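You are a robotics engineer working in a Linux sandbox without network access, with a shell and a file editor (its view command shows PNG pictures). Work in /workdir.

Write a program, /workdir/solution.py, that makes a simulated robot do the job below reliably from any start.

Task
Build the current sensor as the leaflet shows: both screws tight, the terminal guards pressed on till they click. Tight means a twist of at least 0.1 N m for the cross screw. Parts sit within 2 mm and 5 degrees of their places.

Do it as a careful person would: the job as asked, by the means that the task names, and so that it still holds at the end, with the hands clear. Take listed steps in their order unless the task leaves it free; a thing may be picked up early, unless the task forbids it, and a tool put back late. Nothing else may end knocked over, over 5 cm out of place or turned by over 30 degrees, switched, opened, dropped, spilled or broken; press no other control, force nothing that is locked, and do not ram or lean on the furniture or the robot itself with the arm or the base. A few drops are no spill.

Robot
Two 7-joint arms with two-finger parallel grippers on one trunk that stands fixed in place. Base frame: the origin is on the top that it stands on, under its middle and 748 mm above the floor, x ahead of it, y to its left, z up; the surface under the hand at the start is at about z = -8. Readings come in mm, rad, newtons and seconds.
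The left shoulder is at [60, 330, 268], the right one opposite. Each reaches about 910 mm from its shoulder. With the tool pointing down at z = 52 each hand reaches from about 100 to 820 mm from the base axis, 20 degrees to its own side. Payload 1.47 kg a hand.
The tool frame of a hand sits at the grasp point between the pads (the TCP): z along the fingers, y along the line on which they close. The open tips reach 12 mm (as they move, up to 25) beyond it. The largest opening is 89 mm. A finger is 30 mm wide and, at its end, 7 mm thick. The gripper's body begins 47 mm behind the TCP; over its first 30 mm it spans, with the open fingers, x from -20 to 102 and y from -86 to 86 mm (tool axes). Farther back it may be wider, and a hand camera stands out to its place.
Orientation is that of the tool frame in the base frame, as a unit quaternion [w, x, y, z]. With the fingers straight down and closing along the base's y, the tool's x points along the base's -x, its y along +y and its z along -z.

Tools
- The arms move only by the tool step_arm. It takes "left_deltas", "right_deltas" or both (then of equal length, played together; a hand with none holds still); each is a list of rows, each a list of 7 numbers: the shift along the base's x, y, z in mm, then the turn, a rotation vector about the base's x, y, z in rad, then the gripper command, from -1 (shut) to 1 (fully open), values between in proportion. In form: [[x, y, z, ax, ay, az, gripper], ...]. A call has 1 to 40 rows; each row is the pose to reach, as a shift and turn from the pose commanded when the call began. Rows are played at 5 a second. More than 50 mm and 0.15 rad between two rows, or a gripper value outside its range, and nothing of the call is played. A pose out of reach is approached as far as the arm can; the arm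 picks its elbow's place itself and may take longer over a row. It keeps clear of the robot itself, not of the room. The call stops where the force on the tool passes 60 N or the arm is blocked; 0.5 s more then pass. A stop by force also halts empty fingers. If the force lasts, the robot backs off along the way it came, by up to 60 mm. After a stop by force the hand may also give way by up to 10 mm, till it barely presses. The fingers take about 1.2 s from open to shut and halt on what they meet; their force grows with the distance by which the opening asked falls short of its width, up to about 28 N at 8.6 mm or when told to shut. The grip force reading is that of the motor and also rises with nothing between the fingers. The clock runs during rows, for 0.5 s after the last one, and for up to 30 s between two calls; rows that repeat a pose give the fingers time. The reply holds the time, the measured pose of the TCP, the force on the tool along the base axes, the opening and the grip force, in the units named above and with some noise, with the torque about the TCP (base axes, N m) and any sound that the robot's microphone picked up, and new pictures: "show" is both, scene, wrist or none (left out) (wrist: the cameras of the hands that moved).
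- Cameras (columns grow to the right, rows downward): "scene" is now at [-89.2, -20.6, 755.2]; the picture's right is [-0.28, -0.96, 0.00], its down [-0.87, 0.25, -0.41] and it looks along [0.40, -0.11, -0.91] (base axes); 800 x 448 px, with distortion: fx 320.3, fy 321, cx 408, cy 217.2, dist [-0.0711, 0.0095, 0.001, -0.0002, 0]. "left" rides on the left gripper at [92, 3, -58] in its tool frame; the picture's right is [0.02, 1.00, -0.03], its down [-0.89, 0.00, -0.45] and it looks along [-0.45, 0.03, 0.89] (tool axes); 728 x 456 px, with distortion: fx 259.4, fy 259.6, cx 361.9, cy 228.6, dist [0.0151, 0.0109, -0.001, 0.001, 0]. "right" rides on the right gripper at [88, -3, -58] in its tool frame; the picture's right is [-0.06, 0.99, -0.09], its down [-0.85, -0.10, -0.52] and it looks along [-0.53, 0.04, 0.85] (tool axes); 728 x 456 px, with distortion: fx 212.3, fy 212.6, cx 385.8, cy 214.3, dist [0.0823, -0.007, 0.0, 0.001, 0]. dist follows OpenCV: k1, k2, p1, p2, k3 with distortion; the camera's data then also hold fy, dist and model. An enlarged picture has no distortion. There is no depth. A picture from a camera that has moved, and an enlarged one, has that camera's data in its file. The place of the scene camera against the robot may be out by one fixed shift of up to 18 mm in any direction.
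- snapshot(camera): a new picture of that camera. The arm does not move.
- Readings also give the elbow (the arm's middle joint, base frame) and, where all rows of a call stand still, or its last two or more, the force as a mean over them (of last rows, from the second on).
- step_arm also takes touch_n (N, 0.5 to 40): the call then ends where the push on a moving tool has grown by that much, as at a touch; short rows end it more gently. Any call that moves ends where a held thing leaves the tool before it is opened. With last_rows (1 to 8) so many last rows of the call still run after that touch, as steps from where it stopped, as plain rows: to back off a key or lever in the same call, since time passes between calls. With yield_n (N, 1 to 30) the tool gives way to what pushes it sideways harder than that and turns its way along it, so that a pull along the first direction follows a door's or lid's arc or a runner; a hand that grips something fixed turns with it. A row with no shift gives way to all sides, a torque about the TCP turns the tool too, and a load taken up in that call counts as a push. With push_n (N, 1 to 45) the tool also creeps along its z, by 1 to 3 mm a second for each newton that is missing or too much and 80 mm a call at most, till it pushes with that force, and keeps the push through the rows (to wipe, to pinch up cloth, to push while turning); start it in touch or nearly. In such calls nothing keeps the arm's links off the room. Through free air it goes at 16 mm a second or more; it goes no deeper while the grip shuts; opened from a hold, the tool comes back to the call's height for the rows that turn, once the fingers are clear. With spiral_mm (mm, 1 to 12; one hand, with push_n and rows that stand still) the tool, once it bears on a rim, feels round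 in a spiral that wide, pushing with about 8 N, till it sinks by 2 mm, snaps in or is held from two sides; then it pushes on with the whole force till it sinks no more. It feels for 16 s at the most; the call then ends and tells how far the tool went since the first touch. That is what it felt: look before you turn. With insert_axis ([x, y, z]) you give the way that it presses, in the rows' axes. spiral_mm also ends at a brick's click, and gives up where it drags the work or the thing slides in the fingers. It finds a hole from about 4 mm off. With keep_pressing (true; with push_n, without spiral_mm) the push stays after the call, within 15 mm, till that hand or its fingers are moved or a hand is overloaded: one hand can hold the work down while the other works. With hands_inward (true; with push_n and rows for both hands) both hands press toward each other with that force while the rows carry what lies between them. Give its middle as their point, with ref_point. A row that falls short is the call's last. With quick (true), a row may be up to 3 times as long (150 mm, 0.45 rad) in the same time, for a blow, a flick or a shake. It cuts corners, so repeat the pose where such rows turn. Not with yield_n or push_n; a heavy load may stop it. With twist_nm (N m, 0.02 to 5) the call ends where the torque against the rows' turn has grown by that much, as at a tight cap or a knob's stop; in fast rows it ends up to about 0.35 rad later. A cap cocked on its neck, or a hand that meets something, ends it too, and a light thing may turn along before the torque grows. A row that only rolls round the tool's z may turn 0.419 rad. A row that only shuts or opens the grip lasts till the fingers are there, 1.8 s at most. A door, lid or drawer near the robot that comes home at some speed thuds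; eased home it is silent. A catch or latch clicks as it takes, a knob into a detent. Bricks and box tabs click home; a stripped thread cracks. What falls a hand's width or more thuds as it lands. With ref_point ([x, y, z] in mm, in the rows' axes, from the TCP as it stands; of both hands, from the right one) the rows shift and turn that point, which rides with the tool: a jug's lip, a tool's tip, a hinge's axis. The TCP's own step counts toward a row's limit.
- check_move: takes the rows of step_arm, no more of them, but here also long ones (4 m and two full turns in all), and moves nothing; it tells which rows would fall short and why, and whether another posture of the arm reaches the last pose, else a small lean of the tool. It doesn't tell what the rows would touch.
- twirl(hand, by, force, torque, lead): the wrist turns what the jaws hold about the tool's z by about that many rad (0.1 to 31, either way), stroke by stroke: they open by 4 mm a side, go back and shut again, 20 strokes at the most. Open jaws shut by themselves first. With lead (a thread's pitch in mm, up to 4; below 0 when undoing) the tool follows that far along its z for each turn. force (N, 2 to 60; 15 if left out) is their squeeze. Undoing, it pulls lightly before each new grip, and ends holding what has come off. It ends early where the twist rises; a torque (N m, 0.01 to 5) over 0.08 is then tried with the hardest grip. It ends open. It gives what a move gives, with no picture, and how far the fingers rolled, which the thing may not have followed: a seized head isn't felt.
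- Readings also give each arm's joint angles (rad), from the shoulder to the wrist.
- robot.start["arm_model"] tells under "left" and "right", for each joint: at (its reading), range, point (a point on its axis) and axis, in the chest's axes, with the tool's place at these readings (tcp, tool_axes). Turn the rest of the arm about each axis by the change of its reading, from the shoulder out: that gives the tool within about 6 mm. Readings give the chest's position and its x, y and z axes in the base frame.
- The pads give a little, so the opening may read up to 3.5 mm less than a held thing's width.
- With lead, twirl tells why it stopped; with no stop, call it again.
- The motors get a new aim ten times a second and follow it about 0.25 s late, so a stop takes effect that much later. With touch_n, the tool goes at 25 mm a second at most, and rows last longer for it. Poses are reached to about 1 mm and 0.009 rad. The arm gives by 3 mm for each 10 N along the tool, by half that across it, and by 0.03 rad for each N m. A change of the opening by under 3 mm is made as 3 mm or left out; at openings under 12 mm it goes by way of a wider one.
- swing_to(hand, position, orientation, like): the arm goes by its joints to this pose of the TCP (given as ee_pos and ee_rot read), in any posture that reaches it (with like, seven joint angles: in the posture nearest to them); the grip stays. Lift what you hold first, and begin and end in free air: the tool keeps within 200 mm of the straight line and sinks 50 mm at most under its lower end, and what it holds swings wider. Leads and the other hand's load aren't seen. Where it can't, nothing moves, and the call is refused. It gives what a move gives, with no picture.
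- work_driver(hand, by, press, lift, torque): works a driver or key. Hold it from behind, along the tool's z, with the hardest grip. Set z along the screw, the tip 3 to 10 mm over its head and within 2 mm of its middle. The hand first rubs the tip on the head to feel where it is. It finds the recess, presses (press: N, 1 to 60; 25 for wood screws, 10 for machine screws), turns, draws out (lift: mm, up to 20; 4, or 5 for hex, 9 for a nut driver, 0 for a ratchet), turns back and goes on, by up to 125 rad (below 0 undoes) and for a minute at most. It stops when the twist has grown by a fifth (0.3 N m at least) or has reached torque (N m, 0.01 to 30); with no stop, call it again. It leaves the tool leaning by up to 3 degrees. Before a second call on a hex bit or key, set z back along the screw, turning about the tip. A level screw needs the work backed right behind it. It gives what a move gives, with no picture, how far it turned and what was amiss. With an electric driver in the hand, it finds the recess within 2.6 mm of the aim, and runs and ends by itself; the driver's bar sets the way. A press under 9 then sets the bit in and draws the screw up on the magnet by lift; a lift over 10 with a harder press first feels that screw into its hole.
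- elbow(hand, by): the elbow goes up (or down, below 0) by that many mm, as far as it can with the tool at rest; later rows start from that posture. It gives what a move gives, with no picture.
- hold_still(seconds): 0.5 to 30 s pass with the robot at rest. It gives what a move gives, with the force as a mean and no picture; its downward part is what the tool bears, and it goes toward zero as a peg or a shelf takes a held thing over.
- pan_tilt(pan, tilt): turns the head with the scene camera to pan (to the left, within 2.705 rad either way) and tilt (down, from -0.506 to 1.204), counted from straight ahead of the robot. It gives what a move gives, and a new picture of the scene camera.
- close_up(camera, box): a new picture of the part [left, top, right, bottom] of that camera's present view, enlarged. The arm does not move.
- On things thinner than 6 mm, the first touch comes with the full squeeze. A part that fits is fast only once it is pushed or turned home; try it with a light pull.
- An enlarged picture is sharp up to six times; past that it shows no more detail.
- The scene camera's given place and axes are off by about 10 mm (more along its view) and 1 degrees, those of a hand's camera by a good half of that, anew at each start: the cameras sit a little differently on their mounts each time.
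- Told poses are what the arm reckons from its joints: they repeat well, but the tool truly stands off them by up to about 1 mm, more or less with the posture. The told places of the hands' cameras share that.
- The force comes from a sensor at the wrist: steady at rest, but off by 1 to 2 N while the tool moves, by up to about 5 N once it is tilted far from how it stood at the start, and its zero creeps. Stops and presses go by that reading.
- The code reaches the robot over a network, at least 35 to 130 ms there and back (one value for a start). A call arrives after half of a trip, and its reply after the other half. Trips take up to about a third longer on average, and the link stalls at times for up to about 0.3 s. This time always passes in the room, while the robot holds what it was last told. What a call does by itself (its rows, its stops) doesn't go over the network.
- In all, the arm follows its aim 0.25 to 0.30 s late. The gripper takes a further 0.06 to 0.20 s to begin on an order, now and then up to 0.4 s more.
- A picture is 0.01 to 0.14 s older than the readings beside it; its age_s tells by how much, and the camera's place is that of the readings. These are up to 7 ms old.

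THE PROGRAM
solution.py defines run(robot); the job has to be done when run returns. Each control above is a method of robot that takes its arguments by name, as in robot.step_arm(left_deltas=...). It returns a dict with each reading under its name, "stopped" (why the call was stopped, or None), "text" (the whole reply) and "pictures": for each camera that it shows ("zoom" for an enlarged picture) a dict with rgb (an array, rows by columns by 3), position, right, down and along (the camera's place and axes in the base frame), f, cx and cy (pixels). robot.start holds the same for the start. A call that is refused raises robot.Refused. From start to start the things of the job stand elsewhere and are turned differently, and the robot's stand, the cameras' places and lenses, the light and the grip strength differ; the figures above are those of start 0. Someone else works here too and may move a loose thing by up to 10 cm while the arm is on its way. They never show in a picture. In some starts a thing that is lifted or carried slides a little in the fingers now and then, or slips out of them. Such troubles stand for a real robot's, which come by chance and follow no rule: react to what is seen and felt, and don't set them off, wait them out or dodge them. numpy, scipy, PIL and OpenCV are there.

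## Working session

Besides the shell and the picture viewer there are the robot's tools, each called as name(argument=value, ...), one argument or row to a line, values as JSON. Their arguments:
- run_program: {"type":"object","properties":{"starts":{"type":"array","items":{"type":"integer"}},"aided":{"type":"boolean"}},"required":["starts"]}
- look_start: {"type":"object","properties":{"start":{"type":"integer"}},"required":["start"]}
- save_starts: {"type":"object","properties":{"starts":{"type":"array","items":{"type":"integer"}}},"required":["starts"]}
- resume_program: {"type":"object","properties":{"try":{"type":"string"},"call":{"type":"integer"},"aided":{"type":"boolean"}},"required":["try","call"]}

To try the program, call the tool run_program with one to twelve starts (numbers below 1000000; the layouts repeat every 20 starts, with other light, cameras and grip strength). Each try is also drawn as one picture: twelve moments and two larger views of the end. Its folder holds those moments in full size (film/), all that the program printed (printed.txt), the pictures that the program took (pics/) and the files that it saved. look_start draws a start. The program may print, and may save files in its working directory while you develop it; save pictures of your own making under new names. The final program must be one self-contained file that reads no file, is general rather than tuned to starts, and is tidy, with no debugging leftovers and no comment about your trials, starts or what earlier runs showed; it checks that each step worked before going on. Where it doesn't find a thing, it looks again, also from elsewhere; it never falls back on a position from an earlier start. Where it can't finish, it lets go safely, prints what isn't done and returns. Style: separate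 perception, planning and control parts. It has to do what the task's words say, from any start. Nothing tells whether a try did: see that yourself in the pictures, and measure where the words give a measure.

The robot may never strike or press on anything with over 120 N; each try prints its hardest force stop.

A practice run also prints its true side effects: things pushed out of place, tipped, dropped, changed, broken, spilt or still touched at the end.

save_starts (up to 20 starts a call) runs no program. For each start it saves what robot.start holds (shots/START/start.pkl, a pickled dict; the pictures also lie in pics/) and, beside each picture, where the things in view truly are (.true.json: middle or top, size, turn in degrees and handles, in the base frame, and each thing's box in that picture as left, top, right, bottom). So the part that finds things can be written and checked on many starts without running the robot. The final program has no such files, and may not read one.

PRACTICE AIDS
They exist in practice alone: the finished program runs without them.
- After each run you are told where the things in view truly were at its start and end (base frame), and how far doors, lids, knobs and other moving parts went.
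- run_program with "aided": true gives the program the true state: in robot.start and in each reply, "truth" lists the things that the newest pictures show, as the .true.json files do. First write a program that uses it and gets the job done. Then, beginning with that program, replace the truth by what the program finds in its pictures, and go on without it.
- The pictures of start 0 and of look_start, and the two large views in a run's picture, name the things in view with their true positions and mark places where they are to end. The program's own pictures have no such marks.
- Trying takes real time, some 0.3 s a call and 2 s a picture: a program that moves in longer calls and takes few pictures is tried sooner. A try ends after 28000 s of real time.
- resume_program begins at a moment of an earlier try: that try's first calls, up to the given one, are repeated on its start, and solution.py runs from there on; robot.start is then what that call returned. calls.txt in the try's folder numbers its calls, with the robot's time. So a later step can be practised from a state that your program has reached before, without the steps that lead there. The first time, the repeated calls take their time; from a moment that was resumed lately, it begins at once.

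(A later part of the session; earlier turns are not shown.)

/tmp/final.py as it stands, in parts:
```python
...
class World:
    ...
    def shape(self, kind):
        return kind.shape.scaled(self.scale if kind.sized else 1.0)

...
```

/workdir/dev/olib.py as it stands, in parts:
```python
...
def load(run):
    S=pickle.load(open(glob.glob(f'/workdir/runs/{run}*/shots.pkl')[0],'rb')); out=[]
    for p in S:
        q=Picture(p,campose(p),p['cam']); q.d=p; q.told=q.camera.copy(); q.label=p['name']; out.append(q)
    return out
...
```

run_program(
  starts=[620,621,622,623,624,625,626,627,628,629,630,631],
)

```text
start 620: the program ran to its end; ended at 1685 s after 1112 calls; force stops 0; side effects: none; picture: runs/068_start620/film.png
truly, at the start (base frame, mm): steel core middle [196.0, -176.0, 4.0], turned 89.0 degrees; copper bar middle [203.0, 149.0, 6.0], turned -62.0 degrees; sensing block middle [27.0, -190.0, -1.0], turned 158.0 degrees; steel core middle [83.0, 221.0, 4.0], turned -103.0 degrees; copper bar middle [232.0, 139.0, 6.0], turned -59.0 degrees; sensing block middle [422.0, -70.0, -1.0], turned 7.0 degrees; steel core middle [194.0, 40.0, 4.0], turned -109.0 degrees; copper bar middle [275.0, 82.0, 6.0], turned -62.0 degrees; sensing block middle [78.0, 42.0, -1.0], turned 22.0 degrees; long circuit board middle [419.0, -259.0, 12.0], turned 5.0 degrees; sensor hood middle [252.0, -440.0, 3.0], turned -79.0 degrees; cross screw middle [345.0, -320.0, -4.0], turned -139.0 degrees; terminal guard middle [227.0, -255.0, -1.0], turned 35.0 degrees; cross screw middle [228.0, -2.0, -4.0], turned -144.0 degrees; terminal guard middle [135.0, -184.0, -1.0], turned -64.0 degrees; leaflet middle [605.0, -14.0, 126.0], turned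 -52.0 degrees
truly, at the end (base frame, mm): copper bar middle [335.0, -92.0, 15.0], turned -52.0 degrees; copper bar middle [309.0, -58.0, 15.0], turned -52.0 degrees; sensing block middle [308.0, -58.0, 23.0], turned -52.0 degrees; copper bar middle [362.0, -126.0, 15.0], turned 128.0 degrees; long circuit board middle [335.0, -92.0, 41.0], turned -52.0 degrees; sensor hood middle [335.0, -92.0, 29.0], turned -52.0 degrees; cross screw middle [291.0, -36.0, 36.0], turned -114.0 degrees; terminal guard middle [302.0, -118.0, 23.0], turned -51.0 degrees; cross screw middle [380.0, -148.0, 36.0], turned 75.0 degrees; terminal guard middle [368.0, -66.0, 23.0], turned 128.0 degrees; capacitor middle [352.0, 351.0, 14.0], turned -73.0 degrees; capacitor middle [310.0, 336.0, 14.0], turned -76.0 degrees; parts bin middle [358.0, 327.0, 29.0], turned -74.0 degrees; parts bin middle [226.0, 498.0, 29.0], turned -66.0 degrees; capacitor middle [364.0, 307.0, 14.0], turned -74.0 degrees; capacitor middle [321.0, 294.0, 14.0], turned -72.0 degrees
The current sensor is built.

start 621: the program ran to its end; ended at 1708 s after 1170 calls; force stops 0; side effects: none; picture: runs/068_start621/film.png
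truly, at the start (base frame, mm): steel core middle [255.0, -200.0, 9.0], turned -18.0 degrees; copper bar middle [309.0, 196.0, -1.0], turned -106.0 degrees; sensing block middle [300.0, 267.0, 4.0], turned 15.0 degrees; steel core middle [138.0, 239.0, 9.0], turned -112.0 degrees; copper bar middle [418.0, 136.0, 11.0], turned -76.0 degrees; sensing block middle [183.0, -6.0, 4.0], turned 21.0 degrees; steel core middle [261.0, 76.0, 9.0], turned 94.0 degrees; copper bar middle [344.0, 84.0, 6.0], turned -82.0 degrees; sensing block middle [511.0, 211.0, 4.0], turned -127.0 degrees; long circuit board middle [197.0, -366.0, 7.0], turned 99.0 degrees; sensor hood middle [435.0, -381.0, 8.0], turned -114.0 degrees; cross screw middle [263.0, -128.0, 1.0], turned -97.0 degrees; terminal guard middle [87.0, -180.0, 4.0], turned 97.0 degrees; cross screw middle [367.0, 53.0, 1.0], turned 85.0 degrees; terminal guard middle [270.0, -357.0, 4.0], turned -106.0 degrees; leaflet middle [658.0, -46.0, 133.0], turned -88.0 degrees
truly, at the end (base frame, mm): steel core middle [353.0, -94.0, 23.0], turned 93.0 degrees; copper bar middle [356.0, -138.0, 20.0], turned 93.0 degrees; sensing block middle [351.0, -49.0, 29.0], turned 94.0 degrees; copper bar middle [351.0, -49.0, 20.0], turned -87.0 degrees; steel core middle [351.0, -49.0, 23.0], turned -87.0 degrees; copper bar middle [354.0, -94.0, 20.0], turned -87.0 degrees; sensing block middle [356.0, -138.0, 29.0], turned -87.0 degrees; long circuit board middle [354.0, -94.0, 46.0], turned -87.0 degrees; sensor hood middle [353.0, -94.0, 35.0], turned -87.0 degrees; cross screw middle [357.0, -167.0, 42.0], turned -171.0 degrees; terminal guard middle [310.0, -96.0, 29.0], turned -87.0 degrees; cross screw middle [349.0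, -21.0, 42.0], turned -31.0 degrees; terminal guard middle [396.0, -92.0, 29.0], turned -87.0 degrees; heat sink middle [584.0, 459.0, 11.0], turned -88.0 degrees; parts bin middle [618.0, 458.0, 32.0], turned -90.0 degrees; current sensor base middle [353.0, -94.0, 24.0], turned -87.0 degrees
The current sensor is built.

start 622: the program ran to its end; ended at 1718 s after 1173 calls; force stops 0; side effects: none; picture: runs/068_start622/film.png
truly, at the start (base frame, mm): copper bar middle [443.0, 450.0, -5.0], turned -94.0 degrees; sensing block middle [340.0, 495.0, 0.0], turned 25.0 degrees; steel core middle [125.0, 232.0, 4.0], turned 132.0 degrees; copper bar middle [397.0, 378.0, 7.0], turned -83.0 degrees; sensing block middle [268.0, 313.0, 0.0], turned -120.0 degrees; steel core middle [298.0, 394.0, 4.0], turned -28.0 degrees; copper bar middle [354.0, 302.0, -5.0], turned -101.0 degrees; sensing block middle [221.0, 216.0, 0.0], turned 36.0 degrees; long circuit board middle [169.0, -113.0, 2.0], turned -25.0 degrees; sensor hood middle [382.0, -135.0, 3.0], turned -83.0 degrees; terminal guard middle [191.0, -84.0, -1.0], turned -17.0 degrees; cross screw middle [487.0, 225.0, -3.0], turned -9.0 degrees; terminal guard middle [116.0, 154.0, -1.0], turned -79.0 degrees; capacitor middle [564.0, 457.0, 15.0], turned -90.0 degrees; capacitor middle [566.0, 499.0, 15.0], turned -94.0 degrees; leaflet middle [627.0, 61.0, 131.0], turned -91.0 degrees
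truly, at the end (base frame, mm): steel core middle [325.0, 99.0, 18.0], turned 88.0 degrees; copper bar middle [329.0, 183.0, 15.0], turned -92.0 degrees; sensing block middle [329.0, 183.0, 23.0], turned 88.0 degrees; steel core middle [329.0, 182.0, 18.0], turned 87.0 degrees; copper bar middle [327.0, 141.0, 15.0], turned 87.0 degrees; sensing block middle [324.0, 99.0, 23.0], turned -93.0 degrees; steel core middle [327.0, 141.0, 18.0], turned -93.0 degrees; copper bar middle [325.0, 99.0, 15.0], turned -92.0 degrees; sensing block middle [327.0, 141.0, 23.0], turned 88.0 degrees; long circuit board middle [327.0, 141.0, 40.0], turned -92.0 degrees; sensor hood middle [327.0, 141.0, 29.0], turned -92.0 degrees; cross screw middle [330.0, 210.0, 36.0], turned -162.0 degrees; terminal guard middle [367.0, 139.0, 23.0], turned 88.0 degrees; cross screw middle [324.0, 72.0, 36.0], turned 137.0 degrees; terminal guard middle [286.0, 143.0, 23.0], turned -92.0 degrees; capacitor middle [564.0, 457.0, 15.0], turned -90.0 degrees
The current sensor is built.

start 623: the program ran to its end; ended at 1665 s after 1133 calls; force stops 0; side effects: none; picture: runs/068_start623/film.png
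truly, at the start (base frame, mm): steel core middle [224.0, 324.0, 3.0], turned -85.0 degrees; copper bar middle [477.0, 418.0, -6.0], turned -99.0 degrees; sensing block middle [280.0, 466.0, -1.0], turned -70.0 degrees; steel core middle [310.0, 366.0, 3.0], turned -64.0 degrees; copper bar middle [420.0, 331.0, 6.0], turned -107.0 degrees; sensing block middle [377.0, 446.0, -1.0], turned -67.0 degrees; steel core middle [164.0, -93.0, 3.0], turned -24.0 degrees; copper bar middle [409.0, 281.0, 6.0], turned -92.0 degrees; sensing block middle [257.0, 29.0, -1.0], turned -2.0 degrees; long circuit board middle [329.0, -91.0, 10.0], turned -61.0 degrees; sensor hood middle [453.0, -253.0, 3.0], turned 72.0 degrees; cross screw middle [256.0, 360.0, -4.0], turned 147.0 degrees; terminal guard middle [103.0, -188.0, -1.0], turned 142.0 degrees; cross screw middle [136.0, 208.0, -4.0], turned -1.0 degrees; terminal guard middle [147.0, 59.0, -1.0], turned -62.0 degrees; cross screwdriver middle [449.0, 20.0, 6.0], turned -109.0 degrees
truly, at the end (base frame, mm): steel core middle [349.0, 69.0, 17.0], turned -89.0 degrees; copper bar middle [347.0, 153.0, 14.0], turned 91.0 degrees; sensing block middle [349.0, 69.0, 23.0], turned 92.0 degrees; steel core middle [347.0, 153.0, 17.0], turned 91.0 degrees; copper bar middle [349.0, 69.0, 14.0], turned -89.0 degrees; sensing block middle [347.0, 153.0, 23.0], turned 91.0 degrees; copper bar middle [348.0, 111.0, 14.0], turned 91.0 degrees; long circuit board middle [348.0, 111.0, 40.0], turned -89.0 degrees; sensor hood middle [348.0, 112.0, 29.0], turned -89.0 degrees; cross screw middle [346.0, 180.0, 36.0], turned -83.0 degrees; terminal guard middle [307.0, 110.0, 23.0], turned -89.0 degrees; cross screw middle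 [350.0, 41.0, 36.0], turned 5.0 degrees; terminal guard middle [389.0, 112.0, 23.0], turned -88.0 degrees; capacitor middle [608.0, 445.0, 14.0], turned -101.0 degrees; current sensor base middle [348.0, 111.0, 19.0], turned -89.0 degrees; capacitor middle [619.0, 488.0, 14.0], turned -104.0 degrees
The current sensor is built.

start 624: the program ran to its end; ended at 1637 s after 1114 calls; force stops 0; side effects: none; picture: runs/068_start624/film.png
truly, at the start (base frame, mm): steel core middle [246.0, -89.0, 5.0], turned -21.0 degrees; copper bar middle [520.0, 245.0, -5.0], turned -98.0 degrees; sensing block middle [143.0, -114.0, 0.0], turned 162.0 degrees; steel core middle [278.0, 60.0, 5.0], turned -30.0 degrees; copper bar middle [347.0, 208.0, -5.0], turned -115.0 degrees; sensing block middle [404.0, 316.0, 0.0], turned -165.0 degrees; steel core middle [192.0, -102.0, 5.0], turned 32.0 degrees; copper bar middle [425.0, 124.0, 7.0], turned -75.0 degrees; sensing block middle [461.0, 61.0, 0.0], turned -81.0 degrees; long circuit board middle [23.0, -161.0, 3.0], turned 107.0 degrees; sensor hood middle [499.0, -375.0, 5.0], turned -98.0 degrees; cross screw middle [273.0, -199.0, -3.0], turned -113.0 degrees; terminal guard middle [150.0, -263.0, 0.0], turned -79.0 degrees; cross screw middle [318.0, 97.0, -3.0], turned -19.0 degrees; terminal guard middle [366.0, -182.0, 0.0], turned -12.0 degrees; leaflet middle [631.0, -56.0, 120.0], turned -97.0 degrees
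truly, at the end (base frame, mm): copper bar middle [359.0, -95.0, 16.0], turned 84.0 degrees; steel core middle [368.0, -7.0, 19.0], turned 84.0 degrees; copper bar middle [368.0, -8.0, 16.0], turned 85.0 degrees; sensing block middle [367.0, -7.0, 25.0], turned -96.0 degrees; copper bar middle [363.0, -51.0, 16.0], turned -96.0 degrees; sensing block middle [359.0, -95.0, 25.0], turned 84.0 degrees; long circuit board middle [363.0, -52.0, 43.0], turned -96.0 degrees; sensor hood middle [363.0, -51.0, 31.0], turned -96.0 degrees; cross screw middle [370.0, 21.0, 38.0], turned -151.0 degrees; terminal guard middle [406.0, -56.0, 25.0], turned -95.0 degrees; cross screw middle [356.0, -125.0, 38.0], turned 25.0 degrees; terminal guard middle [320.0, -48.0, 25.0], turned 84.0 degrees
The current sensor is built.

start 625: the program ran to its end; ended at 1493 s after 1045 calls; force stops 0; side effects: none; picture: runs/068_start625/film.png
truly, at the start (base frame, mm): steel core middle [256.0, 194.0, 6.0], turned -11.0 degrees; copper bar middle [420.0, 322.0, -4.0], turned -86.0 degrees; sensing block middle [204.0, 252.0, 2.0], turned -116.0 degrees; steel core middle [216.0, 47.0, 6.0], turned 77.0 degrees; copper bar middle [404.0, 238.0, 8.0], turned -82.0 degrees; sensing block middle [189.0, 119.0, 2.0], turned 143.0 degrees; steel core middle [403.0, 139.0, 6.0], turned -71.0 degrees; copper bar middle [370.0, 187.0, 8.0], turned -91.0 degrees; sensing block middle [141.0, -18.0, 2.0], turned -17.0 degrees; long circuit board middle [72.0, -199.0, 4.0], turned 99.0 degrees; sensor hood middle [479.0, -203.0, 6.0], turned 89.0 degrees; cross screw middle [264.0, 121.0, -1.0], turned -133.0 degrees; terminal guard middle [168.0, -177.0, 1.0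], turned 112.0 degrees; cross screw middle [308.0, 138.0, -2.0], turned -153.0 degrees; terminal guard middle [249.0, -299.0, 1.0], turned -16.0 degrees; cross screwdriver middle [475.0, 24.0, 10.0], turned -83.0 degrees
truly, at the end (base frame, mm): steel core middle [348.0, 1.0, 20.0], turned -84.0 degrees; copper bar middle [343.0, 46.0, 17.0], turned -84.0 degrees; copper bar middle [352.0, -43.0, 17.0], turned 96.0 degrees; steel core middle [353.0, -43.0, 20.0], turned 96.0 degrees; copper bar middle [348.0, 1.0, 17.0], turned -84.0 degrees; long circuit board middle [348.0, 2.0, 44.0], turned -84.0 degrees; sensor hood middle [348.0, 2.0, 32.0], turned -84.0 degrees; cross screw middle [355.0, -72.0, 40.0], turned -71.0 degrees; terminal guard middle [304.0, -3.0, 26.0], turned -84.0 degrees; cross screw middle [340.0, 75.0, 40.0], turned -47.0 degrees; terminal guard middle [391.0, 6.0, 26.0], turned 95.0 degrees; capacitor middle [597.0, 407.0, 17.0], turned -95.0 degrees; capacitor middle [593.0, 361.0, 17.0], turned -92.0 degrees; heat sink middle [581.0, 539.0, 9.0], turned -80.0 degrees; capacitor middle [641.0, 407.0, 17.0], turned -92.0 degrees; capacitor middle [637.0, 360.0, 17.0], turned -93.0 degrees
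The current sensor is built.

start 626: the program ran to its end; ended at 2609 s after 1961 calls; force stops 0; side effects: none; picture: runs/068_start626/film.png
truly, at the start (base frame, mm): steel core middle [237.0, 307.0, 8.0], turned -156.0 degrees; copper bar middle [288.0, 406.0, -2.0], turned -123.0 degrees; sensing block middle [434.0, 545.0, 3.0], turned 150.0 degrees; steel core middle [277.0, 196.0, 8.0], turned -108.0 degrees; copper bar middle [473.0, 445.0, 6.0], turned -95.0 degrees; sensing block middle [229.0, 66.0, 3.0], turned -94.0 degrees; steel core middle [172.0, 195.0, 8.0], turned -93.0 degrees; copper bar middle [409.0, 394.0, 10.0], turned -101.0 degrees; sensing block middle [276.0, 512.0, 3.0], turned 139.0 degrees; long circuit board middle [308.0, -123.0, 6.0], turned 132.0 degrees; sensor hood middle [531.0, -106.0, 7.0], turned -165.0 degrees; terminal guard middle [111.0, 113.0, 3.0], turned 16.0 degrees; cross screw middle [110.0, 168.0, 0.0], turned 154.0 degrees; terminal guard middle [117.0, -80.0, 3.0], turned 152.0 degrees; capacitor middle [571.0, 500.0, 18.0], turned -104.0 degrees; current sensor base middle [356.0, 180.0, 23.0], turned -88.0 degrees
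truly, at the end (base frame, mm): copper bar middle [356.0, 222.0, 19.0], turned 92.0 degrees; copper bar middle [359.0, 137.0, 19.0], turned -88.0 degrees; steel core middle [144.0, 285.0, 8.0], turned -92.0 degrees; copper bar middle [358.0, 179.0, 19.0], turned -88.0 degrees; long circuit board middle [358.0, 179.0, 44.0], turned -88.0 degrees; sensor hood middle [358.0, 178.0, 33.0], turned -88.0 degrees; cross screw middle [360.0, 109.0, 40.0], turned 20.0 degrees; terminal guard middle [399.0, 181.0, 27.0], turned 93.0 degrees; cross screw middle [355.0, 250.0, 40.0], turned -167.0 degrees; terminal guard middle [316.0, 177.0, 27.0], turned 92.0 degrees; current sensor base middle [358.0, 179.0, 23.0], turned -88.0 degrees; capacitor middle [571.0, 500.0, 18.0], turned -104.0 degrees; capacitor middle [583.0, 541.0, 18.0], turned -107.0 degrees; capacitor middle [614.0, 489.0, 18.0], turned -105.0 degrees
The current sensor is built.

start 627: the program ran to its end; ended at 1570 s after 1087 calls; force stops 0; side effects: none; picture: runs/068_start627/film.png
truly, at the start (base frame, mm): steel core middle [218.0, 159.0, 9.0], turned -135.0 degrees; copper bar middle [371.0, 374.0, 0.0], turned -59.0 degrees; sensing block middle [255.0, 359.0, 5.0], turned -176.0 degrees; steel core middle [466.0, 177.0, 9.0], turned 130.0 degrees; copper bar middle [344.0, 284.0, 7.0], turned -106.0 degrees; sensing block middle [103.0, 36.0, 5.0], turned -134.0 degrees; steel core middle [158.0, 196.0, 9.0], turned -9.0 degrees; copper bar middle [371.0, 225.0, 11.0], turned -104.0 degrees; sensing block middle [217.0, -18.0, 5.0], turned 67.0 degrees; long circuit board middle [242.0, -266.0, 8.0], turned 75.0 degrees; sensor hood middle [473.0, -171.0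, 9.0], turned 97.0 degrees; cross screw middle [274.0, -113.0, 2.0], turned -143.0 degrees; terminal guard middle [171.0, -59.0, 5.0], turned -60.0 degrees; terminal guard middle [376.0, -124.0, 5.0], turned 117.0 degrees; current sensor base middle [334.0, 51.0, 25.0], turned -90.0 degrees; cross screwdriver middle [482.0, 28.0, 13.0], turned -77.0 degrees
truly, at the end (base frame, mm): steel core middle [334.0, 52.0, 23.0], turned -90.0 degrees; copper bar middle [334.0, 95.0, 20.0], turned -90.0 degrees; sensing block middle [333.0, 96.0, 29.0], turned 90.0 degrees; steel core middle [334.0, 8.0, 23.0], turned -90.0 degrees; copper bar middle [334.0, 8.0, 20.0], turned -90.0 degrees; copper bar middle [334.0, 52.0, 20.0], turned 90.0 degrees; sensing block middle [333.0, 52.0, 29.0], turned -90.0 degrees; long circuit board middle [334.0, 52.0, 47.0], turned -89.0 degrees; sensor hood middle [334.0, 51.0, 35.0], turned -89.0 degrees; cross screw middle [334.0, -21.0, 43.0], turned 118.0 degrees; terminal guard middle [291.0, 52.0, 29.0], turned -90.0 degrees; cross screw middle [334.0, 124.0, 43.0], turned 147.0 degrees; terminal guard middle [377.0, 52.0, 29.0], turned -90.0 degrees; capacitor middle [575.0, 400.0, 20.0], turned -87.0 degrees; capacitor middle [578.0, 354.0, 20.0], turned -84.0 degrees; capacitor middle [618.0, 406.0, 20.0], turned -84.0 degrees
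The current sensor is built.

start 628: the program ran to its end; ended at 1530 s after 1079 calls; force stops 0; side effects: none; picture: runs/068_start628/film.png
truly, at the start (base frame, mm): steel core middle [422.0, 225.0, 5.0], turned 64.0 degrees; copper bar middle [392.0, 369.0, 7.0], turned -92.0 degrees; sensing block middle [351.0, 236.0, 0.0], turned 78.0 degrees; steel core middle [528.0, 305.0, 5.0], turned 177.0 degrees; copper bar middle [432.0, 341.0, 7.0], turned -78.0 degrees; sensing block middle [244.0, 371.0, 0.0], turned 129.0 degrees; steel core middle [457.0, 456.0, 5.0], turned 113.0 degrees; copper bar middle [418.0, 291.0, 7.0], turned -107.0 degrees; sensing block middle [246.0, 308.0, 0.0], turned -91.0 degrees; long circuit board middle [218.0, -160.0, 3.0], turned 159.0 degrees; sensor hood middle [439.0, -240.0, 4.0], turned 24.0 degrees; terminal guard middle [143.0, 4.0, 0.0], turned -74.0 degrees; terminal guard middle [115.0, -182.0, 0.0], turned -73.0 degrees; capacitor middle [611.0, 451.0, 16.0], turned -78.0 degrees; capacitor middle [620.0, 407.0, 16.0], turned -75.0 degrees; leaflet middle [674.0, 100.0, 135.0], turned -89.0 degrees
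truly, at the end (base frame, mm): steel core middle [361.0, 47.0, 18.0], turned 91.0 degrees; copper bar middle [360.0, 90.0, 16.0], turned -89.0 degrees; sensing block middle [360.0, 90.0, 24.0], turned -89.0 degrees; steel core middle [359.0, 133.0, 18.0], turned -89.0 degrees; copper bar middle [359.0, 132.0, 16.0], turned -89.0 degrees; sensing block middle [359.0, 132.0, 24.0], turned 91.0 degrees; steel core middle [360.0, 90.0, 18.0], turned -89.0 degrees; copper bar middle [361.0, 47.0, 16.0], turned 91.0 degrees; long circuit board middle [360.0, 90.0, 41.0], turned -89.0 degrees; sensor hood middle [360.0, 90.0, 30.0], turned -89.0 degrees; cross screw middle [362.0, 19.0, 37.0], turned -35.0 degrees; terminal guard middle [402.0, 91.0, 24.0], turned -89.0 degrees; cross screw middle [359.0, 161.0, 37.0], turned -117.0 degrees; terminal guard middle [318.0, 89.0, 24.0], turned 91.0 degrees; capacitor middle [611.0, 451.0, 16.0], turned -78.0 degrees; capacitor middle [620.0, 407.0, 16.0], turned -75.0 degrees
The current sensor is built.

start 629: the program ran to its end; ended at 1772 s after 1309 calls; force stops 0; side effects: none; picture: runs/068_start629/film.png
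truly, at the start (base frame, mm): steel core middle [298.0, 234.0, 10.0], turned -73.0 degrees; copper bar middle [308.0, 363.0, 1.0], turned -76.0 degrees; sensing block middle [198.0, 369.0, 6.0], turned 144.0 degrees; steel core middle [428.0, 419.0, 10.0], turned 142.0 degrees; copper bar middle [370.0, 304.0, 13.0], turned -88.0 degrees; sensing block middle [88.0, 122.0, 6.0], turned -179.0 degrees; steel core middle [213.0, -17.0, 10.0], turned 46.0 degrees; copper bar middle [366.0, 263.0, 13.0], turned -79.0 degrees; sensing block middle [9.0, 190.0, 6.0], turned -94.0 degrees; long circuit board middle [209.0, -265.0, 8.0], turned -165.0 degrees; sensor hood middle [469.0, -199.0, 10.0], turned 6.0 degrees; cross screw middle [219.0, 170.0, 3.0], turned 99.0 degrees; terminal guard middle [172.0, -151.0, 6.0], turned -165.0 degrees; cross screw middle [182.0, 103.0, 3.0], turned -153.0 degrees; terminal guard middle [141.0, -64.0, 6.0], turned 111.0 degrees; leaflet middle [605.0, 130.0, 136.0], turned -82.0 degrees
truly, at the end (base frame, mm): copper bar middle [318.0, 25.0, 21.0], turned -86.0 degrees; sensing block middle [318.0, 24.0, 30.0], turned 94.0 degrees; copper bar middle [313.0, 108.0, 21.0], turned 94.0 degrees; copper bar middle [316.0, 66.0, 21.0], turned 93.0 degrees; long circuit board middle [316.0, 66.0, 46.0], turned -86.0 degrees; sensor hood middle [316.0, 66.0, 35.0], turned -86.0 degrees; cross screw middle [320.0, -2.0, 42.0], turned -137.0 degrees; terminal guard middle [276.0, 64.0, 30.0], turned 94.0 degrees; cross screw middle [312.0, 135.0, 42.0], turned 163.0 degrees; terminal guard middle [357.0, 69.0, 30.0], turned 93.0 degrees; capacitor middle [539.0, 447.0, 22.0], turned -83.0 degrees; capacitor middle [544.0, 406.0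, 22.0], turned -80.0 degrees; capacitor middle [587.0, 457.0, 22.0], turned -80.0 degrees; capacitor middle [593.0, 414.0, 22.0], turned -81.0 degrees; parts bin middle [589.0, 435.0, 31.0], turned -81.0 degrees; heat sink middle [524.0, 600.0, 12.0], turned -73.0 degrees
The current sensor is built.

start 630: the program ran to its end; ended at 1637 s after 1189 calls; force stops 0; side effects: none; picture: runs/068_start630/film.png
truly, at the start (base frame, mm): steel core middle [75.0, 131.0, 4.0], turned 58.0 degrees; copper bar middle [354.0, 328.0, 7.0], turned -89.0 degrees; sensing block middle [-5.0, 102.0, 0.0], turned -121.0 degrees; steel core middle [309.0, 262.0, 4.0], turned 106.0 degrees; copper bar middle [379.0, 291.0, 7.0], turned -100.0 degrees; sensing block middle [166.0, 405.0, 0.0], turned 104.0 degrees; steel core middle [174.0, 208.0, 4.0], turned -175.0 degrees; copper bar middle [360.0, 220.0, 7.0], turned -84.0 degrees; sensing block middle [167.0, 158.0, 0.0], turned 27.0 degrees; long circuit board middle [247.0, -328.0, 3.0], turned 35.0 degrees; sensor hood middle [122.0, -147.0, 4.0], turned -14.0 degrees; cross screw middle [240.0, 77.0, -3.0], turned 143.0 degrees; terminal guard middle [116.0, 18.0, 0.0], turned 132.0 degrees; cross screw middle [211.0, 129.0, -3.0], turned 104.0 degrees; terminal guard middle [365.0, -214.0, 0.0], turned -103.0 degrees; current sensor base middle [325.0, 40.0, 20.0], turned -87.0 degrees
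truly, at the end (base frame, mm): steel core middle [325.0, 39.0, 18.0], turned 92.0 degrees; copper bar middle [323.0, 84.0, 15.0], turned -88.0 degrees; sensing block middle [324.0, 83.0, 25.0], turned 92.0 degrees; copper bar middle [326.0, -6.0, 15.0], turned -88.0 degrees; sensing block middle [327.0, -6.0, 25.0], turned 93.0 degrees; steel core middle [323.0, 84.0, 18.0], turned -88.0 degrees; copper bar middle [325.0, 39.0, 15.0], turned -88.0 degrees; sensing block middle [325.0, 40.0, 25.0], turned -88.0 degrees; long circuit board middle [325.0, 39.0, 43.0], turned -88.0 degrees; sensor hood middle [325.0, 39.0, 31.0], turned -87.0 degrees; cross screw middle [328.0, -35.0, 38.0], turned 22.0 degrees; terminal guard middle [369.0, 41.0, 25.0], turned -87.0 degrees; cross screw middle [322.0, 113.0, 38.0], turned -158.0 degrees; terminal guard middle [281.0, 37.0, 25.0], turned 93.0 degrees; capacitor middle [586.0, 395.0, 15.0], turned -87.0 degrees; capacitor middle [586.0, 439.0, 15.0], turned -90.0 degrees
The current sensor is built.

start 631: the program ran to its end; ended at 1464 s after 1074 calls; force stops 0; side effects: none; picture: runs/068_start631/film.png
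truly, at the start (base frame, mm): steel core middle [159.0, 139.0, 5.0], turned -97.0 degrees; copper bar middle [387.0, 375.0, 7.0], turned -90.0 degrees; sensing block middle [263.0, 333.0, 0.0], turned 73.0 degrees; steel core middle [281.0, 13.0, 5.0], turned -86.0 degrees; copper bar middle [464.0, 332.0, 3.0], turned -81.0 degrees; sensing block middle [531.0, 393.0, 0.0], turned -175.0 degrees; copper bar middle [393.0, 247.0, -5.0], turned -108.0 degrees; long circuit board middle [267.0, -120.0, 3.0], turned 82.0 degrees; sensor hood middle [518.0, -233.0, 4.0], turned 178.0 degrees; terminal guard middle [151.0, -112.0, 0.0], turned -88.0 degrees; terminal guard middle [158.0, 35.0, 0.0], turned 91.0 degrees; cross screwdriver middle [470.0, 79.0, 8.0], turned -91.0 degrees; leaflet middle [618.0, 114.0, 116.0], turned -88.0 degrees; current sensor base middle [352.0, 97.0, 20.0], turned -85.0 degrees; capacitor middle [587.0, 462.0, 17.0], turned -131.0 degrees; capacitor middle [617.0, 492.0, 17.0], turned -135.0 degrees
truly, at the end (base frame, mm): copper bar middle [352.0, 96.0, 16.0], turned 95.0 degrees; sensing block middle [357.0, 54.0, 25.0], turned -85.0 degrees; steel core middle [348.0, 138.0, 19.0], turned 95.0 degrees; copper bar middle [349.0, 139.0, 16.0], turned 95.0 degrees; steel core middle [356.0, 54.0, 19.0], turned 95.0 degrees; copper bar middle [356.0, 54.0, 16.0], turned 95.0 degrees; sensing block middle [348.0, 138.0, 25.0], turned -85.0 degrees; long circuit board middle [353.0, 96.0, 41.0], turned -85.0 degrees; sensor hood middle [352.0, 96.0, 30.0], turned -84.0 degrees; cross screw middle [346.0, 166.0, 37.0], turned -64.0 degrees; terminal guard middle [311.0, 92.0, 25.0], turned -85.0 degrees; cross screw middle [359.0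, 26.0, 37.0], turned -77.0 degrees; terminal guard middle [394.0, 100.0, 25.0], turned -85.0 degrees; capacitor middle [587.0, 462.0, 17.0], turned -131.0 degrees; capacitor middle [617.0, 492.0, 17.0], turned -135.0 degrees; current sensor base middle [352.0, 96.0, 20.0], turned -85.0 degrees
The current sensor is built.
```

```bash
cd /workdir && for s in 620 621 622 623 624 625 627 628 629 630 631; do ls runs/068_start$s/pics | tail -1; done >/dev/null; python3 dev/ends.py 068; ls runs/068_start626 runs/068_start626/film; ls runs/068_start626/pics | wc -l; ls runs/068_start626/pics | head -20; cat dev/ends.py; cat dev/mont.py
```

```text
runs/068_start626:
calls.txt
film
film.png
pics
printed.txt
solution.py

runs/068_start626/film:
00_0s.png
01_74s.png
02_188s.png
03_356s.png
04_658s.png
05_882s.png
06_1091s.png
07_1450s.png
08_1841s.png
09_2048s.png
10_2401s.png
11_2609s.png
1632
000_left.json
000_left.png
000_right.json
000_right.png
000_scene.json
000_scene.png
001_scene.json
001_scene.png
005_zoom.json
005_zoom.png
006_zoom.json
006_zoom.png
007_zoom.json
007_zoom.png
008_zoom.json
008_zoom.png
009_zoom.json
009_zoom.png
010_zoom.json
010_zoom.png
# ends.py RUN : last hand picture of every start
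import sys,glob,cv2; sys.path.insert(0,'/workdir/dev')
from mont import mont
ims=[]
for d in sorted(glob.glob(f'/workdir/runs/{sys.argv[1]}_*')):
    f=max(glob.glob(d+'/pics/*_zoom.png'),key=lambda f:int(f.split('/')[-1].split('_')[0])); im=cv2.imread(f)
    cv2.putText(im,d.split('start')[1]+' #'+f.split('/')[-1].split('_')[0],(6,36),0,1.2,(0,255,255),2); ims.append(im)
mont(ims,4,320)
import sys,cv2,numpy as np
def mont(files,cols=2,w=800,out='/workdir/pics/m.png',label=True):
    ims=[]
    for f in files:
        im=cv2.imread(f) if isinstance(f,str) else f
        h=int(round(im.shape[0]*w/im.shape[1])); im=cv2.resize(im,(w,h),interpolation=cv2.INTER_AREA if w<im.shape[1] else cv2.INTER_CUBIC)
        if label and isinstance(f,str): cv2.putText(im,'/'.join(f.split('/')[-2:]),(4,14),0,0.45,(0,255,255),1)
        ims.append(im)
    H=max(i.shape[0] for i in ims)
    ims=[np.pad(i,((0,H-i.shape[0]),(0,0),(0,0))) for i in ims]
    while len(ims)%cols: ims.append(np.zeros_like(ims[0]))
    cv2.imwrite(out,np.vstack([np.hstack(ims[i:i+cols]) for i in range(0,len(ims),cols)]))
if __name__=='__main__':
    mont(sys.argv[3:],int(sys.argv[1]),int(sys.argv[2]))
```

View /workdir/runs/068_start626/film.png

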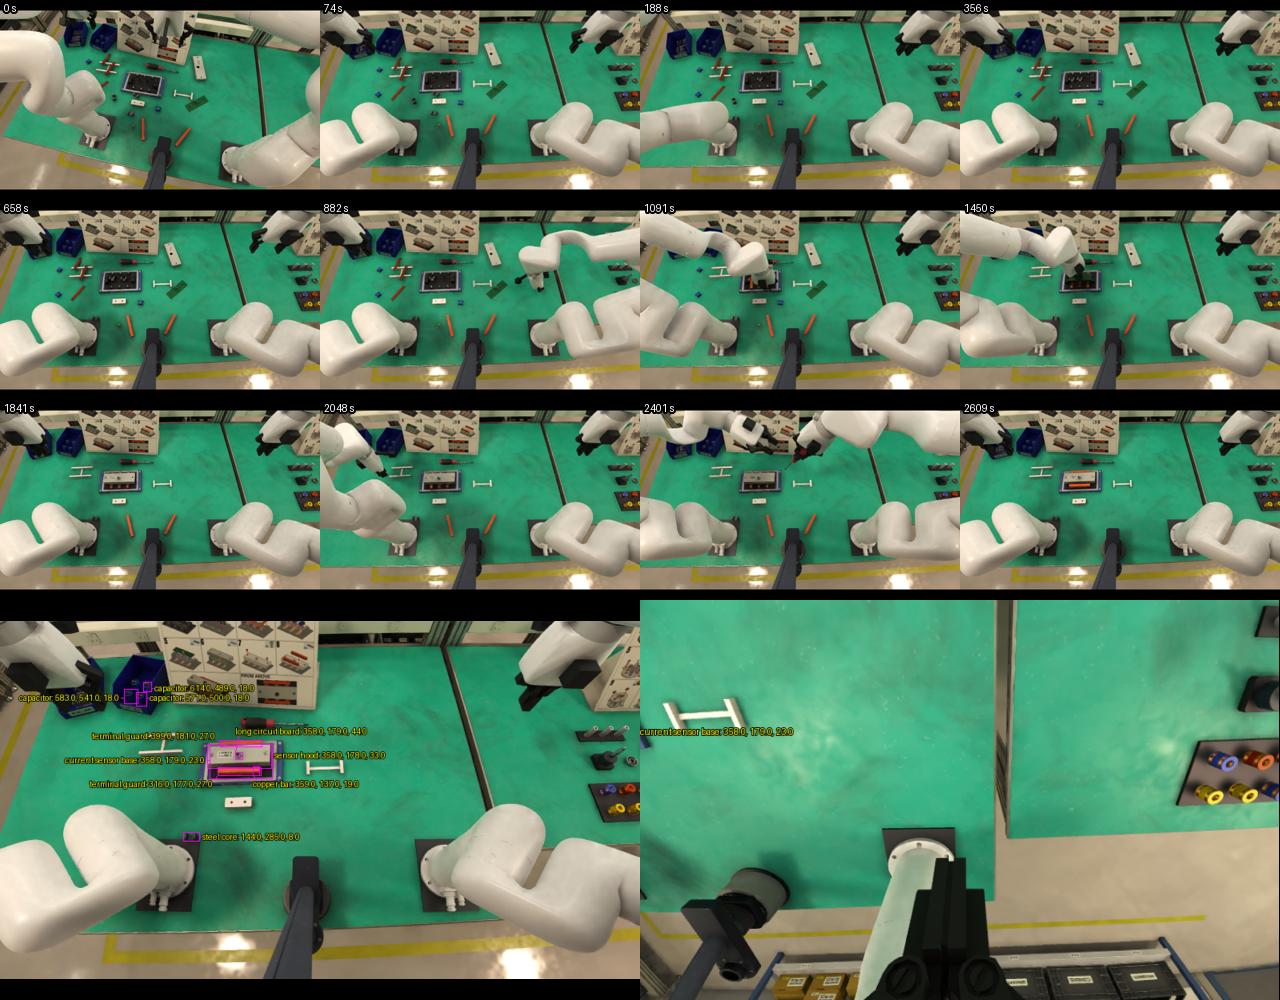

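```bash
cd /workdir && cp pics/m.png pics/ends068.png && for s in 620 621 622 623 624 625 627 628 629 630 631; do rm -rf runs/068_start$s/pics; done; cat runs/068_start626/pics/200_zoom.json 2>/dev/null | head -30; ls runs/068_start626/pics/*.json | sed -n 100,104p; python3 - <<'E'
import glob,json,re
fs=sorted(glob.glob('/workdir/runs/068_start626/pics/*.json'),key=lambda f:int(f.split('/')[-1].split('_')[0]))
print(json.load(open(fs[60])))
E
sed -n '150,160p' runs/068_start626/calls.txt
```

```text
runs/068_start626/pics/1101_zoom.json
runs/068_start626/pics/1102_zoom.json
runs/068_start626/pics/1103_zoom.json
runs/068_start626/pics/1104_zoom.json
runs/068_start626/pics/1105_zoom.json
{'position': [-86.9, 0.1, 754.8], 'right': [0.0016, -1.0, 0.0], 'down': [-0.913, -0.0014, -0.408], 'along': [0.408, 0.0006, -0.913], 'f': 403.4, 'cx': 393.0, 'cy': 220.8, 'fy': 403.1, 'dist': [-0.0799, 0.0234, 0.0009, 0.0014, 0], 'model': 'radial', 'age_s': 0.035}
150 157.7 s step_arm
151 158.5 s step_arm
152 159.4 s step_arm
153 160.8 s step_arm
154 162.2 s step_arm
155 162.8 s check_move
156 165.2 s step_arm
157 166.1 s step_arm
158 166.2 s close_up
159 166.3 s close_up
160 167.4 s step_arm
```

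View /workdir/pics/ends068.png

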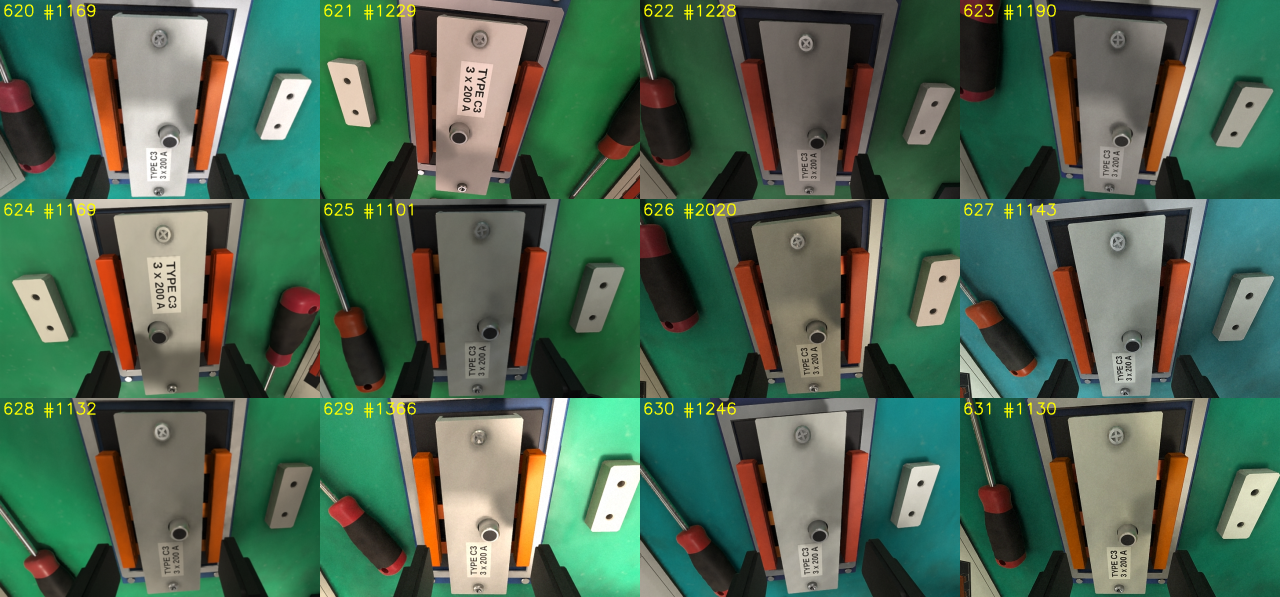

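```bash
cd /workdir && python3 - <<'E'
import glob,json,re,numpy as np
fs=sorted(glob.glob('/workdir/runs/068_start626/pics/*_zoom.json'),key=lambda f:int(f.split('/')[-1].split('_')[0]))
last=None;out=[]
for f in fs:
    n=int(f.split('/')[-1].split('_')[0])
    if not 100<n<1150: continue
    d=json.load(open(f)); p=np.array(d['position']); 
    import cv2
    h,w=cv2.imread(f[:-4]+'png').shape[:2]
    ray=np.array(d['along'])+np.array(d['right'])*(w/2-d['cx'])/d['f']+np.array(d['down'])*(h/2-d['cy'])/d['f']
    at=p+ray*(10-p[2])/ray[2]
    key='scene' if p[2]>700 else tuple(p.round(-1))
    if key!=last: out.append(f"{n}:"+('SCENE' if key=='scene' else '(%d,%d)h%d'%(at[0],at[1],p[2])))
    last=key
print(' '.join(out))
E
```

```text
101:SCENE 111:(172,190)h161 115:(172,189)h166 118:(169,190)h166 123:(173,189)h127 125:SCENE 152:(276,193)h166 156:(275,193)h172 160:(276,193)h172 164:(274,192)h133 176:(355,234)h156 181:(354,198)h121 188:(355,189)h111 193:(360,168)h171 204:(237,307)h163 208:(237,306)h168 211:(238,306)h168 216:(239,306)h129 227:(355,163)h151 232:(354,201)h117 248:(354,212)h108 252:(350,187)h168 295:SCENE 363:(327,586)h323 382:(290,-361)h327 396:(298,226)h322 413:(260,-1)h326 428:(606,522)h349 441:(583,-367)h355 455:(575,201)h350 468:(553,-47)h355 481:(370,167)h177 486:(325,184)h182 490:(316,184)h182 497:(396,186)h187 501:(389,186)h187 505:(338,174)h177 509:(325,250)h182 513:(319,255)h182 517:(361,181)h177 522:(384,256)h182 525:(379,251)h182 532:(371,162)h182 537:(315,104)h187 540:(330,103)h187 544:(385,174)h183 550:(392,105)h188 553:(400,113)h189 558:(346,200)h161 563:(362,141)h165 566:(361,141)h167 575:(361,161)h159 580:(367,207)h164 583:(344,210)h164 588:(328,198)h81 599:SCENE 623:(361,191)h181 628:(348,203)h187 631:(357,194)h186 637:(359,188)h182 638:(371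,158)h182 642:(370,166)h186 645:(369,149)h186 649:(367,158)h163 656:SCENE 680:(357,186)h177 685:(348,161)h183 688:(348,152)h183 695:(357,192)h186 700:(350,165)h191 703:(348,151)h192 707:(346,160)h153 726:(321,-343)h98 729:(323,-343)h103 732:(319,-344)h103 736:(320,-339)h69 757:(323,-360)h161 760:(323,-358)h166 763:(322,-363)h166 767:(323,-359)h128 778:(353,82)h149 783:(354,117)h116 790:(354,127)h107 794:(348,184)h166 802:(409,399)h194 806:(416,393)h199 809:(417,394)h199 813:(418,393)h128 824:(352,186)h139 829:(358,184)h124 837:(366,184)h103 841:(361,178)h163 847:(274,408)h183 851:(279,413)h188 854:(275,408)h190 858:(274,411)h117 868:(341,227)h141 874:(351,226)h124 881:(362,226)h103 885:(358,162)h164 891:(474,449)h182 895:(482,443)h187 898:(483,445)h187 902:(485,445)h116 912:(354,144)h139 917:(361,142)h123 925:(368,142)h103 930:(360,195)h163 936:(229,70)h153 939:(232,69)h158 942:(227,70)h158 946:(229,73)h120 956:(353,234)h143 961:(354,215)h127 968:(355,197)h110 972:(360,168)h169 979:(428,547)h152 982:(430,549)h157 985:(427,545)h157 989:(427,548)h120 999:(351,276)h144 1004:(352,259)h127 1032:(353,259)h125 1038:(354,260)h126 1046:(352,257)h125 1053:(354,256)h126 1060:(353,257)h124 1083:(351,159)h202 1086:SCENE 1110:(271,515)h153 1113:(274,517)h158 1116:(270,514)h158 1120:(271,515)h121 1131:SCENE
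```

```bash
cd /workdir && P=runs/068_start626/pics; python3 dev/mont.py 4 400 $(for n in 111 123 193 252 481 505 517 532 558 563 575 588 623 631 637 649 680 695 707 726; do echo $P/${n}_zoom.png; done)
```

```text
(no output)
```

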